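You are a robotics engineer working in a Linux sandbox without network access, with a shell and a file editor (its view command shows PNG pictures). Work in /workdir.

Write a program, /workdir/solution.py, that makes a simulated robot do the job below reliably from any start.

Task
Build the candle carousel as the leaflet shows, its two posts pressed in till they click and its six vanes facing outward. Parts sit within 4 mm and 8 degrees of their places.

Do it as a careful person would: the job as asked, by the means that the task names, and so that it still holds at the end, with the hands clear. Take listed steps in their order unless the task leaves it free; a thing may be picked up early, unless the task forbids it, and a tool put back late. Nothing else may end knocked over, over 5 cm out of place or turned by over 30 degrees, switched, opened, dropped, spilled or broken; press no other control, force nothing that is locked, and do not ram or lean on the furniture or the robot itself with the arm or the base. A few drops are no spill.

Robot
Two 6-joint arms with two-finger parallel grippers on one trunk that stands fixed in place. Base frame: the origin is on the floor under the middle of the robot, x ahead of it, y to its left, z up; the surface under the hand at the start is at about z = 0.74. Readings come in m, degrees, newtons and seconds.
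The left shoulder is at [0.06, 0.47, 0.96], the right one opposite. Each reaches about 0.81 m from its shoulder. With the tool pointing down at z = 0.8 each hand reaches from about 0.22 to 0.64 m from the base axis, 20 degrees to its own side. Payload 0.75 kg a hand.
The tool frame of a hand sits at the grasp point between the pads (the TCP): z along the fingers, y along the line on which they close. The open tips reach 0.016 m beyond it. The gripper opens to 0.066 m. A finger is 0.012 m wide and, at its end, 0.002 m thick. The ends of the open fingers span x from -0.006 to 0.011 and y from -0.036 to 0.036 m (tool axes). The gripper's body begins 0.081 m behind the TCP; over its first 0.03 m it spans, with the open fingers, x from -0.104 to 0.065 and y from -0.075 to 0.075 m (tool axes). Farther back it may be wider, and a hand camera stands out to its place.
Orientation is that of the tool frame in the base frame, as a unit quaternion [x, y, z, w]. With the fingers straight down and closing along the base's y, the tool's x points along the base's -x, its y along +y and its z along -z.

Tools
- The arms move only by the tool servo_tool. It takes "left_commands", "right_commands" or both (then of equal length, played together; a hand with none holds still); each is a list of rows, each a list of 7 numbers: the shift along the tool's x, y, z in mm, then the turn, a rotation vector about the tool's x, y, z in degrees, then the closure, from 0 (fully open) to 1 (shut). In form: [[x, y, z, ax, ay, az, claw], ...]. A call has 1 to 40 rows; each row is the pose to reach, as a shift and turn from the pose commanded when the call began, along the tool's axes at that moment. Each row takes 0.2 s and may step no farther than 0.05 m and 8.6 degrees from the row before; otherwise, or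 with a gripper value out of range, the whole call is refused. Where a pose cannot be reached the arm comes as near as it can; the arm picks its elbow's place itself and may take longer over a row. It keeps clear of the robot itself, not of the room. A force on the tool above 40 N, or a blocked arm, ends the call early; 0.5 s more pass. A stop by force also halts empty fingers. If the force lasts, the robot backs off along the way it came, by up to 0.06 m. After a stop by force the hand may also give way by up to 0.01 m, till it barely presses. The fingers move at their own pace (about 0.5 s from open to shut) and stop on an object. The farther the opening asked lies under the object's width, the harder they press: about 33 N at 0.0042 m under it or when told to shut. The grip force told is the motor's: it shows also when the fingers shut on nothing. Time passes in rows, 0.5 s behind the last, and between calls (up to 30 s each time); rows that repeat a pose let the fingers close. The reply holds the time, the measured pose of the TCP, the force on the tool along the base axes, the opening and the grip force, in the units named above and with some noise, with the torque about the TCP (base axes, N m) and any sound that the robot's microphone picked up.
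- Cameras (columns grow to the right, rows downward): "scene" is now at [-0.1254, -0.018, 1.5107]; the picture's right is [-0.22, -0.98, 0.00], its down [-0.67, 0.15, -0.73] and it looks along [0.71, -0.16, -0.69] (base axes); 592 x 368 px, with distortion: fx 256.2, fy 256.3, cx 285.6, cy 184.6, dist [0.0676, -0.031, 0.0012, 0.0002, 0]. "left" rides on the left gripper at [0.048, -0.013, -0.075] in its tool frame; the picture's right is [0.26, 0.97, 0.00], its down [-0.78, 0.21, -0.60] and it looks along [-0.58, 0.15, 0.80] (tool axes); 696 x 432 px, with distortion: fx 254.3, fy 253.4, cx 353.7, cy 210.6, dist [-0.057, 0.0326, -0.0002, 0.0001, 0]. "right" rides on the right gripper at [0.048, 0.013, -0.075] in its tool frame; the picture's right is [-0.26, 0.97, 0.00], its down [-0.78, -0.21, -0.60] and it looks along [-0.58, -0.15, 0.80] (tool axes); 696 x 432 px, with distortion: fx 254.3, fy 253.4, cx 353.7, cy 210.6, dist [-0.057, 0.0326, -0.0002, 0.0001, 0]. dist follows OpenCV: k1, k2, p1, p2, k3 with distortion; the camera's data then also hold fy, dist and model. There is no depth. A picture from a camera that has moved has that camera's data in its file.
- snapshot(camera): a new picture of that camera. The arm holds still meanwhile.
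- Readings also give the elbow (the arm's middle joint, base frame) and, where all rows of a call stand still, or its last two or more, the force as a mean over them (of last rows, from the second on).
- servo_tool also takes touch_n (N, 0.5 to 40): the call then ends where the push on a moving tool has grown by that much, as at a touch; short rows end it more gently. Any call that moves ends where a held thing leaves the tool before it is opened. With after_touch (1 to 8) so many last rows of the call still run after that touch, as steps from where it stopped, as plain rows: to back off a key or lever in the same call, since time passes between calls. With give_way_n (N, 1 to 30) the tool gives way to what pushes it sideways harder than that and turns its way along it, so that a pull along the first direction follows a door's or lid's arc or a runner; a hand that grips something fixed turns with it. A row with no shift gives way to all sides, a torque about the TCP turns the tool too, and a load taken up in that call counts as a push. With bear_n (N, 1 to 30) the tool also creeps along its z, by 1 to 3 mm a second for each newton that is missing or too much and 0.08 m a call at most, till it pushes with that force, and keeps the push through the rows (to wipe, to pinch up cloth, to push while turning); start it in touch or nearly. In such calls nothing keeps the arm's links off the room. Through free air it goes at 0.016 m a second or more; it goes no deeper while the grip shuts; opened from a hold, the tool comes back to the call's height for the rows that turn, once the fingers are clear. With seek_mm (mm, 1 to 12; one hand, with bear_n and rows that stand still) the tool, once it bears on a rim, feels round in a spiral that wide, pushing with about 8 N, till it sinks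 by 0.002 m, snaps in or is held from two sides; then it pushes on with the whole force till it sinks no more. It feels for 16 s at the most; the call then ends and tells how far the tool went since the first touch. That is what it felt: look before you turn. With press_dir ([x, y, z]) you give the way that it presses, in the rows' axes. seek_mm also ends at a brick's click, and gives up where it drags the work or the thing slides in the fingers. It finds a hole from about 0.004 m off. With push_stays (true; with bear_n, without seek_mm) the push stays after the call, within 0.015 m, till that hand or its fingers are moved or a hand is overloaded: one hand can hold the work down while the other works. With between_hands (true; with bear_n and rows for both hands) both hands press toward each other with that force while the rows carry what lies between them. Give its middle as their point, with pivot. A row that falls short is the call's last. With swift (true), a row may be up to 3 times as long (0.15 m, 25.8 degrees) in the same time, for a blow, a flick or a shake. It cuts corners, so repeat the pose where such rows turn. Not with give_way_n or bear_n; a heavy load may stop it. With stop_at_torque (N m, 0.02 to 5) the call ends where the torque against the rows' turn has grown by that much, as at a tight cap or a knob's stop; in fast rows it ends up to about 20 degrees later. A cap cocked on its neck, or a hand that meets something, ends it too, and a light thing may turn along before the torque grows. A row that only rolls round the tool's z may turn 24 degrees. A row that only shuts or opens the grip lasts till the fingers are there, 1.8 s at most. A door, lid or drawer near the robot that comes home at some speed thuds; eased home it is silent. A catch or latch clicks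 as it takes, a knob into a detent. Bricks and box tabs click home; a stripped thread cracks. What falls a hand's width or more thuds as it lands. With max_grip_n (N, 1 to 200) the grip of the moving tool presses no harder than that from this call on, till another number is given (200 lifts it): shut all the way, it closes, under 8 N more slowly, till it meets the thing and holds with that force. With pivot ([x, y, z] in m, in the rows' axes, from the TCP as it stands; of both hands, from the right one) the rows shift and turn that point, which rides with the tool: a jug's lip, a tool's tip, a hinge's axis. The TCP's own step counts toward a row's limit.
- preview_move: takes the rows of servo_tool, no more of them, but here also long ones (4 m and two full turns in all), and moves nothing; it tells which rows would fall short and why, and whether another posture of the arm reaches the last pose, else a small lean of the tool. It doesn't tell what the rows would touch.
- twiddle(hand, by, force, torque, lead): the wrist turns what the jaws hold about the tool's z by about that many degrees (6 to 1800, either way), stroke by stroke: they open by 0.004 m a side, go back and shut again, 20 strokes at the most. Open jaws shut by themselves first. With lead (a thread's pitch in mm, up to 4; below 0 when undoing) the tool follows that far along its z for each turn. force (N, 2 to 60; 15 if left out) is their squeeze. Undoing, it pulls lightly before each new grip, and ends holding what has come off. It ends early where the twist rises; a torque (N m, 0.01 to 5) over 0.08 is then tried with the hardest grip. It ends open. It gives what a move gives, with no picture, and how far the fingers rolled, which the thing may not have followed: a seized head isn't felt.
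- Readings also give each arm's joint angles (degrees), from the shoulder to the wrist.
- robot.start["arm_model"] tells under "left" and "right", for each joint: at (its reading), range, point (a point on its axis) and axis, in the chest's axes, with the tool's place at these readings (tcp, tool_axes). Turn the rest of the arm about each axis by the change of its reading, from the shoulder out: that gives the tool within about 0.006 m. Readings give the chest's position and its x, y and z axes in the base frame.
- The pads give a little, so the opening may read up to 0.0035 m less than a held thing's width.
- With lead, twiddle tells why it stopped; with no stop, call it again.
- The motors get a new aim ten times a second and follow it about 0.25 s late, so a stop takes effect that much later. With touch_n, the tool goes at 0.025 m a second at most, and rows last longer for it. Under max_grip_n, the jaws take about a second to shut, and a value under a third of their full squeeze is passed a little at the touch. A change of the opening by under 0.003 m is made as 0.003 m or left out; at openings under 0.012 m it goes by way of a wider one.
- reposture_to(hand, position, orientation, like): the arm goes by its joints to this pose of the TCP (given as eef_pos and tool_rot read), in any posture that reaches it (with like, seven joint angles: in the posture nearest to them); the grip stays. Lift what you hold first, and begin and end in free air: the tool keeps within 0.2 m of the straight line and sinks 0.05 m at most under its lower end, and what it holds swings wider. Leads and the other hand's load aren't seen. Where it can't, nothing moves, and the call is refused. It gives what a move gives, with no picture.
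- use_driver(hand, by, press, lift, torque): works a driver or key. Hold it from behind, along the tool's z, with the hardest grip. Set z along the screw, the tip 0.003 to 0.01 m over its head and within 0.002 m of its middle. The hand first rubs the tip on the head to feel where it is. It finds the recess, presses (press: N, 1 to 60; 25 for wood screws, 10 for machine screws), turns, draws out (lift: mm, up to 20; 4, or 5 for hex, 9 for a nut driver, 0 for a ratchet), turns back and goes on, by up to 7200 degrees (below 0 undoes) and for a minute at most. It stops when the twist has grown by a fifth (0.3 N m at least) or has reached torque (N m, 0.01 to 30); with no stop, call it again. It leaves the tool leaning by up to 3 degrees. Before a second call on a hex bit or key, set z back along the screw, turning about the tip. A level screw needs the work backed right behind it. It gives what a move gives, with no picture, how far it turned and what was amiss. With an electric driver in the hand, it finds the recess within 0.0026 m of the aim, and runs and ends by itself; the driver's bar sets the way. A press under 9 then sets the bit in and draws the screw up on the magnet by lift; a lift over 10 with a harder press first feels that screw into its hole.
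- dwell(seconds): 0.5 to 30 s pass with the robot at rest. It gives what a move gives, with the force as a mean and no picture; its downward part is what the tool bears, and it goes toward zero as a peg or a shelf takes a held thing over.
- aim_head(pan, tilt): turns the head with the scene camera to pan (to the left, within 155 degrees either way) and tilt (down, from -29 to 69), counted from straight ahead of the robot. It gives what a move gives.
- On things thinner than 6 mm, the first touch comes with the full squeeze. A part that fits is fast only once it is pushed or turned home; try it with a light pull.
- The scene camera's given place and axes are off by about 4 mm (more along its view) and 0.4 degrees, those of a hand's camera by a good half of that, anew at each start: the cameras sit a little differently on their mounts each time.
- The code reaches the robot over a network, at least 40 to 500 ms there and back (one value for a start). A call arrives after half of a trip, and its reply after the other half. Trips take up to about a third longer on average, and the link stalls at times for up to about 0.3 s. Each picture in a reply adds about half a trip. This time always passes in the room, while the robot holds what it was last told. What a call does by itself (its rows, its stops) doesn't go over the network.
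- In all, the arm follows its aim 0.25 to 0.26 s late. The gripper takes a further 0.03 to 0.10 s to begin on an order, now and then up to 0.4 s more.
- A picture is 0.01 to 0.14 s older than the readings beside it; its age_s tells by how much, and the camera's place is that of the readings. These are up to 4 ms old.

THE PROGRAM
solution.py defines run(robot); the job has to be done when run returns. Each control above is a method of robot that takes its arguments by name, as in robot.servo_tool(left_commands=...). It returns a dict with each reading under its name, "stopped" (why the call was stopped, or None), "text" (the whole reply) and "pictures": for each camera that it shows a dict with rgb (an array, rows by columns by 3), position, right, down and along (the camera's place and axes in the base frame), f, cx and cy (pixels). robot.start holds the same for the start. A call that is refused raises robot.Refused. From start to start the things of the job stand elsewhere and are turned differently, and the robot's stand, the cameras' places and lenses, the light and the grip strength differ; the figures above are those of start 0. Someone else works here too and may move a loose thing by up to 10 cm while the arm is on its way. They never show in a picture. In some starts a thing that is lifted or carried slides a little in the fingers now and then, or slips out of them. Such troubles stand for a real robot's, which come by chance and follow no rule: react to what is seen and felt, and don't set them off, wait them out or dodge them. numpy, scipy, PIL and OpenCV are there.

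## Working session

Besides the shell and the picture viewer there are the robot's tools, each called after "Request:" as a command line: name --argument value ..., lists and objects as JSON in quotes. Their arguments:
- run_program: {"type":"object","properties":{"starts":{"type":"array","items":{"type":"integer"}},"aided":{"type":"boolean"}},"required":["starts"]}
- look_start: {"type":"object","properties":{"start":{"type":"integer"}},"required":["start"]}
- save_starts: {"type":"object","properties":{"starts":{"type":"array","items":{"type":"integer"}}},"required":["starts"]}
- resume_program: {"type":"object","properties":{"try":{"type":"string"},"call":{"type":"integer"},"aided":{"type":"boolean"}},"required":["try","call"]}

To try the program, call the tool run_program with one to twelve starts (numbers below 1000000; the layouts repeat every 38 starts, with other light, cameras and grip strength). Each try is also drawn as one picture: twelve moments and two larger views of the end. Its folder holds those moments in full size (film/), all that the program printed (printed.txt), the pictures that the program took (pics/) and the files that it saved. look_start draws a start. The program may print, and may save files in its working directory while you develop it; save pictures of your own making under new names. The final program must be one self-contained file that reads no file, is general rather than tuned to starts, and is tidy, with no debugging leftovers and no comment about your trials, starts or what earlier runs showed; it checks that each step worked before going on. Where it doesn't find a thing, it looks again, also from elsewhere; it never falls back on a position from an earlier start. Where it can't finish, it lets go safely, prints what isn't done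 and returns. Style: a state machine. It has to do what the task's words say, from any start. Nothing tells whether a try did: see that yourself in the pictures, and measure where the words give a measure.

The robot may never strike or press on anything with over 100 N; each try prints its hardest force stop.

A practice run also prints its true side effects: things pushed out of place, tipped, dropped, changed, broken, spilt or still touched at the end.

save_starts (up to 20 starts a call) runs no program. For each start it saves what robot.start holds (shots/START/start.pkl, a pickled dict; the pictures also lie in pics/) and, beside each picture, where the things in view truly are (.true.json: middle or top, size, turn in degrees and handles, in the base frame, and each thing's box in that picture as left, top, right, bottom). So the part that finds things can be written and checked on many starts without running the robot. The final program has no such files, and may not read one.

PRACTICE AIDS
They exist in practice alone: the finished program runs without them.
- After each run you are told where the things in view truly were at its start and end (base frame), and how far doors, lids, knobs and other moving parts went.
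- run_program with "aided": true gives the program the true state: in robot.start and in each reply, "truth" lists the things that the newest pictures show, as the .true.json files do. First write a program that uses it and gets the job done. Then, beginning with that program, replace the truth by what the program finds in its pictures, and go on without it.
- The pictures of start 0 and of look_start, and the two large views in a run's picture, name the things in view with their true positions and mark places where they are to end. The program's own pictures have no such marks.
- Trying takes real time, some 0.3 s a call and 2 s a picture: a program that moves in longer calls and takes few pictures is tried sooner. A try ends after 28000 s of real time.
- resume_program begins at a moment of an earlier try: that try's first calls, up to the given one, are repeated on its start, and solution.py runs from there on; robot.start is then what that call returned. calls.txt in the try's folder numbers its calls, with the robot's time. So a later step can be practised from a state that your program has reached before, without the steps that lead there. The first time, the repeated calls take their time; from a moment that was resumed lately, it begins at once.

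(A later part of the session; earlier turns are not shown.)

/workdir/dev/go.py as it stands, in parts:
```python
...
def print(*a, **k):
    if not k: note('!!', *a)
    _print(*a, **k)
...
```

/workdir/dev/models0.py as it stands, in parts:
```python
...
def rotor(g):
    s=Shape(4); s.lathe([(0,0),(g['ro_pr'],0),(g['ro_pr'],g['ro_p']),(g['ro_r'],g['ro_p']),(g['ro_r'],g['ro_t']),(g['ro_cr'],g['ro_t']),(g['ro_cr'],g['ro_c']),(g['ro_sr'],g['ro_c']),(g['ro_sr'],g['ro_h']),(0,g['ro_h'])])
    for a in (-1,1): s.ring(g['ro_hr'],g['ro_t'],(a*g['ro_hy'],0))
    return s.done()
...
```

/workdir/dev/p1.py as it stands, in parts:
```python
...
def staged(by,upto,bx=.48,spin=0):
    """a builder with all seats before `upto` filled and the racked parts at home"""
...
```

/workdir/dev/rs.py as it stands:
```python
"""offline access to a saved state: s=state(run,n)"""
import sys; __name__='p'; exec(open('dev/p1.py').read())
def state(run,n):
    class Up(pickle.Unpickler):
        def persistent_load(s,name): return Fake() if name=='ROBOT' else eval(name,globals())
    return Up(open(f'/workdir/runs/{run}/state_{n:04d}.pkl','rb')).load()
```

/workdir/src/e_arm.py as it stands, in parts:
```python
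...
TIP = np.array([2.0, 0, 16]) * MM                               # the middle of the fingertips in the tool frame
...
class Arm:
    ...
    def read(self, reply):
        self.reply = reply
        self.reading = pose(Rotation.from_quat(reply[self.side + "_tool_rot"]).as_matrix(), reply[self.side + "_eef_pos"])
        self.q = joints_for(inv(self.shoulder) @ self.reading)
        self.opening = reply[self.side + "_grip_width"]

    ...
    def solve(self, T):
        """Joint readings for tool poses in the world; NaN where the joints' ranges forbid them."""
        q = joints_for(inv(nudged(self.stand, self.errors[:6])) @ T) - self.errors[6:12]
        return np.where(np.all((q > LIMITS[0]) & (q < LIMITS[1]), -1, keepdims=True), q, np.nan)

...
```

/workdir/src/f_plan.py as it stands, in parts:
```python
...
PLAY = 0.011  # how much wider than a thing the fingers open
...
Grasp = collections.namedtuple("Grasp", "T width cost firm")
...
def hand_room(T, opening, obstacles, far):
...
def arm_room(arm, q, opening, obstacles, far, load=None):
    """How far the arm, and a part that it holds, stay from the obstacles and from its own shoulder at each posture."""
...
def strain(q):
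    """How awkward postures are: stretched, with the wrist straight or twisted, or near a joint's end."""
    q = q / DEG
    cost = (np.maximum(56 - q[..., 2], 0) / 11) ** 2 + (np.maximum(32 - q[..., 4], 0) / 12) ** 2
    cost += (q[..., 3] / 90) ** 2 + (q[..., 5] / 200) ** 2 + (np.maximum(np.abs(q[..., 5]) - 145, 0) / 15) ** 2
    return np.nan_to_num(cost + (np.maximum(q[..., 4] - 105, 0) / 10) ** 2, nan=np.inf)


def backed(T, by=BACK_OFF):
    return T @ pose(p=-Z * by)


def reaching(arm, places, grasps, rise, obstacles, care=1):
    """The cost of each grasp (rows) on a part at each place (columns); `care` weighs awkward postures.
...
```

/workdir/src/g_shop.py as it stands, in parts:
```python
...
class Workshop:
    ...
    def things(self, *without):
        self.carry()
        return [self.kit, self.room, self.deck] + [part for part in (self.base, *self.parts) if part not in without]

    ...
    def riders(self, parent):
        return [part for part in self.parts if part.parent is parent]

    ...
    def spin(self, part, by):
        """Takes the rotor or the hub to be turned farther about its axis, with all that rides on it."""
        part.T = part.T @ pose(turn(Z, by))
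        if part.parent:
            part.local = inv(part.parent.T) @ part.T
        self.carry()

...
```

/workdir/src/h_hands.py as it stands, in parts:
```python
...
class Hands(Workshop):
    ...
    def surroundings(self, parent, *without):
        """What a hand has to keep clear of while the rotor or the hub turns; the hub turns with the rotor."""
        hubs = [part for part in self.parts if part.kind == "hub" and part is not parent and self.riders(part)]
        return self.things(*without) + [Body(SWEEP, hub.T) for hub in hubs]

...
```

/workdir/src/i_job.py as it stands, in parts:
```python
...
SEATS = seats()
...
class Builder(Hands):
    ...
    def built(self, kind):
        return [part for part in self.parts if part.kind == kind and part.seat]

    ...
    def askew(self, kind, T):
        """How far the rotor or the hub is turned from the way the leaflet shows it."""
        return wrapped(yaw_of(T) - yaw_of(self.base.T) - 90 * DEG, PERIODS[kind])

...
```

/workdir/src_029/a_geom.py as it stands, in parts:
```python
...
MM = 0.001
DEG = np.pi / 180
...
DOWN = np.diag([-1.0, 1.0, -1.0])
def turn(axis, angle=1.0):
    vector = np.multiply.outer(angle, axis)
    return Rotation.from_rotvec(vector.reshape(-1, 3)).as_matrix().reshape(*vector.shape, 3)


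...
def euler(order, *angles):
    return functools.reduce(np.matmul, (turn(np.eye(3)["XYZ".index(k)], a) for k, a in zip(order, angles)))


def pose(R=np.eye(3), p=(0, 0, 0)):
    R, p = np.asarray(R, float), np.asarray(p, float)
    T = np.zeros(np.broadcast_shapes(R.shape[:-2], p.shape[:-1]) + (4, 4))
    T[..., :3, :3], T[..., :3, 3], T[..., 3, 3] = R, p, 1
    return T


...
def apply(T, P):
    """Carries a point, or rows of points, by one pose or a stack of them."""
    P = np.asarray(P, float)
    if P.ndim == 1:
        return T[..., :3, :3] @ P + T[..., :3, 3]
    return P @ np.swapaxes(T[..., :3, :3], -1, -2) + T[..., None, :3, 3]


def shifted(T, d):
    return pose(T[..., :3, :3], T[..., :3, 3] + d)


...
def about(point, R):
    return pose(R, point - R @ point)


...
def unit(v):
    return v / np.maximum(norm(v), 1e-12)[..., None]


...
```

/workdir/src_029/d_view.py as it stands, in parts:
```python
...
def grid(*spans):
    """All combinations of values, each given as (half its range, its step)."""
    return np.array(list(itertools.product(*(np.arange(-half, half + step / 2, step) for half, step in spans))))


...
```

```bash
cd /workdir; export OMP_NUM_THREADS=1; cat > /tmp/r.py <<'EOF'
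import sys; sys.argv=['x']
exec(open('dev/dry.py').read())
az,tilt,roll=grid((75,15),(20,4),(180,15)).T; tilt=tilt+62
R=euler("ZYZ",az*DEG,-tilt*DEG,roll*DEG)@DOWN
print(len(R))
for by in (-.158,-.058,.042):
  s=staged(by,len(SEATS)); s.parts=[p for p in s.parts if p.seat]; rotor=s.built('rotor')[0]
  for ask in (20,-35,70):
    s.spin(rotor,ask*DEG-s.askew('rotor',rotor.T)); b=-np.clip(ask,-30,30)*DEG
    for name in ('tree13','tree25','disc'):
      best=[]
      for tree in (s.riders(rotor) if name!='disc' else [None]):
        if tree is None:
            at=np.array([-36,0,29.8])*MM; way=apply(about(rotor.T[:3,3],turn(Z,b)),at)-at; obs=s.surroundings(rotor,rotor)
        else:
            way=apply(about(rotor.T[:3,3],turn(Z,b)),tree.T[:3,3])-tree.T[:3,3]; z=int(name[4:])
            at=tree.T[:3,3]+Z*z*MM-unit(way)*(17 if z==13 else 15)*MM; obs=s.surroundings(rotor,tree)
        T=pose(R,at-R@TIP); g=Grasp(T,np.full(len(T),-PLAY),None,None)
        ok=hand_room(T,0,obs+([tree] if tree else []),.004)>.0006
        g=Grasp(T[ok],np.full(ok.sum(),-PLAY),None,None)
        for arm in s.arms:
            if ok.any():
                c=reaching(arm,np.eye(4)[None],g,way*1.3,obs)[:,0]; i=np.argmin(c)
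                best.append((c[i],arm.side,np.isfinite(c).sum(),ok.sum(),az[ok][i],tilt[ok][i],roll[ok][i],round(np.arctan2(way[1],way[0])/DEG)))
      print(by,ask,name,*[f'{x:.1f}' if isinstance(x,float) else x for x in min(best,default=())]); sys.stdout.flush()
EOF
timeout 560 python /tmp/r.py
```

```text
3025
-0.158 20 tree13 inf left 0 29 -60.0 54.0 -180.0 10
-0.158 20 tree25 inf left 0 25 -60.0 66.0 135.0 10
-0.158 20 disc inf left 0 88 -60.0 54.0 -180.0 80
-0.158 -35 tree13 inf left 0 25 -45.0 54.0 -180.0 -20
-0.158 -35 tree25 inf left 0 25 -45.0 66.0 -135.0 -20
-0.158 -35 disc inf left 0 88 -60.0 54.0 -180.0 -75
-0.158 70 tree13 inf left 0 24 -30.0 54.0 -180.0 55
-0.158 70 tree25 inf left 0 24 -30.0 74.0 -30.0 55
-0.158 70 disc inf left 0 2 15.0 58.0 135.0 75
-0.058 20 tree13 inf left 0 29 -60.0 54.0 -180.0 10
-0.058 20 tree25 inf left 0 25 -60.0 66.0 135.0 10
-0.058 20 disc inf left 0 88 -60.0 54.0 -180.0 80
-0.058 -35 tree13 inf left 0 25 -45.0 54.0 -180.0 -20
-0.058 -35 tree25 inf left 0 25 -45.0 66.0 -135.0 -20
-0.058 -35 disc inf left 0 88 -60.0 54.0 -180.0 -75
-0.058 70 tree13 inf left 0 24 -30.0 54.0 -180.0 55
-0.058 70 tree25 inf left 0 24 -30.0 74.0 -30.0 55
-0.058 70 disc inf left 0 2 15.0 58.0 135.0 75
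0.042 20 tree13 inf left 0 29 -60.0 54.0 -180.0 10
0.042 20 tree25 inf left 0 25 -60.0 66.0 135.0 10
0.042 20 disc inf left 0 88 -60.0 54.0 -180.0 80
0.042 -35 tree13 inf left 0 25 -45.0 54.0 -180.0 -20
0.042 -35 tree25 inf left 0 25 -45.0 66.0 -135.0 -20
0.042 -35 disc inf left 0 88 -60.0 54.0 -180.0 -75
0.042 70 tree13 inf left 0 24 -30.0 54.0 -180.0 55
0.042 70 tree25 inf left 0 24 -30.0 74.0 -30.0 55
0.042 70 disc inf left 0 2 15.0 58.0 135.0 75
```

```bash
cd /workdir; export OMP_NUM_THREADS=1; cat > /tmp/r.py <<'EOF'
import sys; sys.argv=['x']
exec(open('dev/dry.py').read())
az,tilt,roll=grid((75,15),(20,4),(180,15)).T; tilt=tilt+62
R=euler("ZYZ",az*DEG,-tilt*DEG,roll*DEG)@DOWN
by=-.058
s=staged(by,len(SEATS)); s.parts=[p for p in s.parts if p.seat]; rotor=s.built('rotor')[0]
ask=20
s.spin(rotor,ask*DEG-s.askew('rotor',rotor.T)); b=-np.clip(ask,-30,30)*DEG
for name in ('tree13','tree25','disc'):
  for tree in (s.riders(rotor) if name!='disc' else [None]):
        if tree is None:
            at=np.array([-36,0,29.8])*MM; way=apply(about(rotor.T[:3,3],turn(Z,b)),at)-at; obs=s.surroundings(rotor,rotor)
        else:
            way=apply(about(rotor.T[:3,3],turn(Z,b)),tree.T[:3,3])-tree.T[:3,3]; z=int(name[4:])
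            at=tree.T[:3,3]+Z*z*MM-unit(way)*(17 if z==13 else 15)*MM; obs=s.surroundings(rotor,tree)
        T=pose(R,at-R@TIP)
        ok=hand_room(T,0,obs+([tree] if tree else []),.004)>.0006
        print(name,(at/MM).round(),ok.sum())
        for i in np.flatnonzero(ok)[::1+ok.sum()//16]:
            Ts=np.array([T[i],backed(T[i],.02),backed(T[i]),shifted(T[i],way*1.3)])
            print('  ',az[i],tilt[i],roll[i],(hand_room(Ts,0,obs,.01)/MM).round(1),[ (strain(a.solve(Ts)).max().round(1), (arm_room(a,np.nan_to_num(a.solve(Ts)),0,obs,.01)/MM).round().min()) for a in s.arms])
EOF
timeout 560 python /tmp/r.py | sed 's/np.float64//g'
```

```text
tree13 [-27.  24.  35.] 29
   -60.0 54.0 -180.0 [ 2.4 -6.5 -7.5 -7.9] [((4.9), (-8.0)), ((inf), (-20.0))]
   -60.0 58.0 -135.0 [ 1.   0.2 -0.2 -7. ] [((4.1), (-7.0)), ((inf), (-20.0))]
   -45.0 54.0 -180.0 [ 2.4 -3.7 -6.9  1.5] [((5.6), (-7.0)), ((inf), (-20.0))]
   -45.0 58.0 -135.0 [ 2.3 -0.8  2.7 -5. ] [((4.5), (-5.0)), ((inf), (-20.0))]
   -45.0 66.0 -45.0 [ 1.9  2.2 10.  -8.1] [((inf), (-20.0)), ((inf), (-20.0))]
   -30.0 54.0 -180.0 [ 2.4 -5.2 -7.   2.4] [((1.9), (-7.0)), ((inf), (-20.0))]
   -30.0 58.0 135.0 [ 2.3 -0.2  1.1  0.9] [((2.0), (-0.0)), ((inf), (-20.0))]
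   -15.0 54.0 -180.0 [ 2.4 -8.4 -8.6  2.4] [((0.9), (-9.0)), ((0.6), (-9.0))]
   -15.0 58.0 135.0 [ 2.3  0.1 -3.   0.6] [((1.2), (-3.0)), ((0.6), (-3.0))]
   0.0 54.0 -180.0 [ 2.4 -9.4 -8.6  2.4] [((0.7), (-9.0)), ((0.8), (-9.0))]
   0.0 58.0 135.0 [ 2.3 -5.1 -4.4 -1.8] [((1.0), (-5.0)), ((0.8), (-5.0))]
   15.0 54.0 180.0 [ 2.4 -9.4 -8.6  0.9] [((inf), (-20.0)), ((1.2), (-9.0))]
   30.0 54.0 -180.0 [  0.9  -9.4 -12.9   0.9] [((inf), (-20.0)), ((2.5), (-13.0))]
   30.0 58.0 135.0 [ 0.7 -5.1 -4.4 -5. ] [((inf), (-20.0)), ((2.2), (-5.0))]
   45.0 54.0 180.0 [  0.9  -9.4 -13.9  -9.8] [((inf), (-20.0)), ((inf), (-20.0))]
tree13 [ 27. -24.  35.] 0
tree25 [-25.  25.  47.] 25
   -60.0 66.0 135.0 [ 1.5  4.7 10.  -6.3] [((3.1), (-6.0)), ((inf), (-20.0))]
   -60.0 74.0 -30.0 [ 1.2  6.8 10.  -2.3] [((inf), (-20.0)), ((inf), (-20.0))]
   -45.0 66.0 135.0 [ 1.5  3.3 10.   1.5] [((inf), (-20.0)), ((inf), (-20.0))]
   -45.0 74.0 -30.0 [ 1.2  6.8 10.  -5.5] [((inf), (-20.0)), ((inf), (-20.0))]
   -45.0 74.0 45.0 [ 1.9  9.2 10.   0.2] [((inf), (-20.0)), ((inf), (-20.0))]
   -30.0 66.0 135.0 [ 1.5  3.3 10.   1.5] [((2.1), (2.0)), ((inf), (-20.0))]
   -30.0 74.0 -30.0 [ 1.   6.8 10.  -9.6] [((2.6), (-10.0)), ((inf), (-20.0))]
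   -30.0 74.0 45.0 [ 1.5  9.2 10.   0.2] [((4.1), (0.0)), ((inf), (-20.0))]
   -15.0 66.0 135.0 [ 1.5  3.3 10.   1.5] [((1.4), (2.0)), ((0.7), (2.0))]
   -15.0 74.0 30.0 [ 1.2  6.8  7.7 -2.1] [((inf), (-20.0)), ((1.0), (-2.0))]
   0.0 66.0 135.0 [1.5 3.3 4.  1.5] [((1.1), (2.0)), ((1.0), (2.0))]
   15.0 66.0 135.0 [ 1.5  1.4 -2.2  1.5] [((inf), (-20.0)), ((1.5), (-2.0))]
   45.0 66.0 135.0 [ 1.5 -5.4 -4.8 -6.4] [((inf), (-20.0)), ((inf), (-20.0))]
tree25 [ 25. -25.  47.] 0
disc [-36.   0.  30.] 88
   -60.0 54.0 -180.0 [ 1.3 -3.8 -6.3  0.2] [((5.7), (-6.0)), ((inf), (-20.0))]
   -45.0 50.0 -150.0 [  0.7 -12.2 -11.3  -0.2] [((inf), (-20.0)), ((inf), (-20.0))]
   -30.0 46.0 -180.0 [  1.9 -12.  -11.1   1.9] [((1.3), (-12.0)), ((0.5), (-12.0))]
   -30.0 50.0 165.0 [  0.9 -11.9 -11.1   0.9] [((1.6), (-12.0)), ((0.5), (-12.0))]
   -30.0 66.0 -45.0 [ 1.7  1.  10.  -3.2] [((2.1), (-3.0)), ((inf), (-20.0))]
   -15.0 50.0 150.0 [  0.7 -12.2 -11.3   0.7] [((0.9), (-12.0)), ((0.5), (-12.0))]
   -15.0 54.0 180.0 [ 1.3 -3.8 -3.   0.2] [((0.9), (-4.0)), ((0.6), (-4.0))]
   0.0 50.0 -165.0 [  0.9 -11.9 -11.1   0.9] [((0.9), (-12.0)), ((0.8), (-12.0))]
   0.0 54.0 -150.0 [ 3.1 -7.1 -7.2  2.2] [((0.8), (-7.0)), ((1.0), (-7.0))]
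   0.0 66.0 45.0 [ 1.7  3.1 -3.8  0.9] [((2.7), (-4.0)), ((1.3), (-4.0))]
   15.0 50.0 150.0 [  0.7 -12.2 -11.3   0.7] [((inf), (-20.0)), ((1.1), (-12.0))]
   15.0 54.0 180.0 [ 1.3 -3.8 -3.   1.3] [((inf), (-20.0)), ((1.3), (-4.0))]
   30.0 50.0 -165.0 [  0.9 -11.9 -11.1   0.9] [((inf), (-20.0)), ((2.7), (-12.0))]
   30.0 54.0 -150.0 [ 2.8 -8.  -7.2  3.1] [((inf), (-20.0)), ((2.4), (-8.0))]
   45.0 50.0 -165.0 [  0.9 -11.9 -11.1  -0.8] [((inf), (-20.0)), ((inf), (-20.0))]
```

```bash
cd /workdir; export OMP_NUM_THREADS=1; cat > /tmp/r.py <<'EOF'
import sys; sys.argv=['x']
exec(open('dev/dry.py').read())
az,tilt,roll=grid((60,15),(15,3),(180,15)).T; tilt=tilt+75
R=euler("ZYZ",az*DEG,-tilt*DEG,roll*DEG)@DOWN
for by in eval(os.environ['BY']):
  s=staged(by,len(SEATS)); s.parts=[p for p in s.parts if p.seat]; rotor=s.built('rotor')[0]
  for ask in (10,-10,30,-30,60,-60,88):
    s.spin(rotor,ask*DEG-s.askew('rotor',rotor.T)); b=-np.clip(ask,-30,30)*DEG
    for z,r in ((25,9),(38,6.3)):
     for sweep in (1,0):
      best=[]
      for tree in s.riders(rotor):
        way=apply(about(rotor.T[:3,3],turn(Z,b)),tree.T[:3,3])-tree.T[:3,3]
        at=tree.T[:3,3]+Z*z*MM-unit(way)*(r+7)*MM; obs=s.surroundings(rotor,tree) if sweep else s.things(tree)
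        T=pose(R,at-R@TIP); ok=hand_room(T,0,obs+[tree],.004)>.0006
        g=Grasp(T[ok],np.full(ok.sum(),-PLAY),None,None)
        for arm in s.arms:
            if ok.any():
                c=reaching(arm,np.eye(4)[None],g,way+unit(way)*.004,obs)[:,0]; i=np.argmin(c)
                best.append((c[i],arm.side,np.isfinite(c).sum(),ok.sum(),az[ok][i],tilt[ok][i],roll[ok][i],round(np.arctan2(way[1],way[0])/DEG)))
      print(by,ask,z,'sweep' if sweep else 'vanes',*[f'{x:.1f}' if isinstance(x,float) else x for x in min(best,default=())],end=' | ')
    print(); sys.stdout.flush()
EOF
BY='(-.158,)' timeout 560 python /tmp/r.py > /tmp/a.txt & BY='(.042,)' timeout 560 python /tmp/r.py > /tmp/b.txt; wait; cat /tmp/a.txt /tmp/b.txt
```

```text
-0.158 10 25 sweep inf left 0 27 -60.0 66.0 -135.0 5 | -0.158 10 25 vanes 0.8 right 78 271 -30.0 60.0 120.0 5 | -0.158 10 38 sweep 2.3 right 7 73 -30.0 78.0 30.0 5 | -0.158 10 38 vanes 0.9 right 81 366 -30.0 63.0 120.0 5 | 
-0.158 -10 25 sweep inf left 0 21 -45.0 66.0 -135.0 -5 | -0.158 -10 25 vanes 1.4 right 44 256 -30.0 69.0 60.0 -5 | -0.158 -10 38 sweep 6.7 right 1 65 15.0 78.0 -30.0 -5 | -0.158 -10 38 vanes 2.0 right 43 343 -30.0 72.0 60.0 -5 | 
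-0.158 30 25 sweep inf left 0 33 -60.0 66.0 135.0 15 | -0.158 30 25 vanes 0.8 right 57 334 -30.0 60.0 135.0 15 | -0.158 30 38 sweep 1.9 right 5 114 -45.0 78.0 30.0 15 | -0.158 30 38 vanes 1.0 right 58 442 -30.0 69.0 135.0 15 | 
-0.158 -30 25 sweep inf left 0 28 -45.0 66.0 -135.0 -15 | -0.158 -30 25 vanes 1.3 right 33 324 -30.0 66.0 60.0 -15 | -0.158 -30 38 sweep inf left 0 111 -30.0 78.0 -30.0 -15 | -0.158 -30 38 vanes 1.6 right 22 435 -30.0 72.0 60.0 -15 | 
-0.158 60 25 sweep inf left 0 31 -45.0 72.0 -30.0 45 | -0.158 60 25 vanes 0.9 right 40 299 -30.0 63.0 135.0 45 | -0.158 60 38 sweep 1.6 right 11 119 -45.0 81.0 0.0 45 | -0.158 60 38 vanes 1.0 right 48 423 -30.0 69.0 135.0 45 | 
-0.158 -60 25 sweep inf left 0 31 -60.0 66.0 -135.0 -45 | -0.158 -60 25 vanes 1.0 right 55 296 -30.0 60.0 150.0 -45 | -0.158 -60 38 sweep inf left 0 119 -60.0 78.0 -30.0 -45 | -0.158 -60 38 vanes 1.0 right 50 431 -45.0 69.0 135.0 -45 | 
-0.158 88 25 sweep inf left 0 24 -15.0 72.0 -30.0 73 | -0.158 88 25 vanes 1.3 right 26 244 -15.0 60.0 150.0 73 | -0.158 88 38 sweep inf left 0 112 -15.0 78.0 -15.0 73 | -0.158 88 38 vanes 1.8 right 25 341 -15.0 66.0 150.0 73 | 
0.042 10 25 sweep inf left 0 27 -60.0 66.0 -135.0 5 | 0.042 10 25 vanes 1.0 left 67 271 30.0 66.0 -60.0 5 | 0.042 10 38 sweep 5.3 left 4 73 -30.0 81.0 -45.0 5 | 0.042 10 38 vanes 1.2 left 72 366 30.0 66.0 -150.0 5 | 
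0.042 -10 25 sweep inf left 0 21 -45.0 66.0 -135.0 -5 | 0.042 -10 25 vanes 1.0 right 39 256 0.0 60.0 120.0 -5 | 0.042 -10 38 sweep 2.8 left 1 65 15.0 78.0 -30.0 -5 | 0.042 -10 38 vanes 1.0 left 38 343 15.0 69.0 -120.0 -5 | 
0.042 30 25 sweep inf left 0 33 -60.0 66.0 135.0 15 | 0.042 30 25 vanes 1.0 left 55 334 30.0 66.0 -60.0 15 | 0.042 30 38 sweep 5.3 left 4 114 -30.0 81.0 -45.0 15 | 0.042 30 38 vanes 1.2 left 47 442 30.0 66.0 -150.0 15 | 
0.042 -30 25 sweep inf left 0 28 -45.0 66.0 -135.0 -15 | 0.042 -30 25 vanes 1.0 right 29 324 0.0 60.0 120.0 -15 | 0.042 -30 38 sweep 5.9 right 1 111 30.0 81.0 30.0 -15 | 0.042 -30 38 vanes 1.1 right 24 435 0.0 63.0 120.0 -15 | 
0.042 60 25 sweep inf left 0 31 -45.0 72.0 -30.0 45 | 0.042 60 25 vanes 1.0 left 58 299 15.0 60.0 -150.0 45 | 0.042 60 38 sweep 5.1 left 5 119 -30.0 78.0 -30.0 45 | 0.042 60 38 vanes 1.1 left 50 423 15.0 63.0 -165.0 45 | 
0.042 -60 25 sweep inf left 0 31 -60.0 66.0 -135.0 -45 | 0.042 -60 25 vanes 1.0 left 48 296 15.0 63.0 -135.0 -45 | 0.042 -60 38 sweep 4.3 right 5 119 30.0 78.0 30.0 -45 | 0.042 -60 38 vanes 1.0 left 41 431 15.0 66.0 -135.0 -45 | 
0.042 88 25 sweep inf left 0 24 -15.0 72.0 -30.0 73 | 0.042 88 25 vanes 0.9 left 29 244 15.0 60.0 -150.0 73 | 0.042 88 38 sweep 4.7 right 4 112 30.0 78.0 30.0 73 | 0.042 88 38 vanes 1.0 left 25 341 15.0 63.0 -150.0 73 | 
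```

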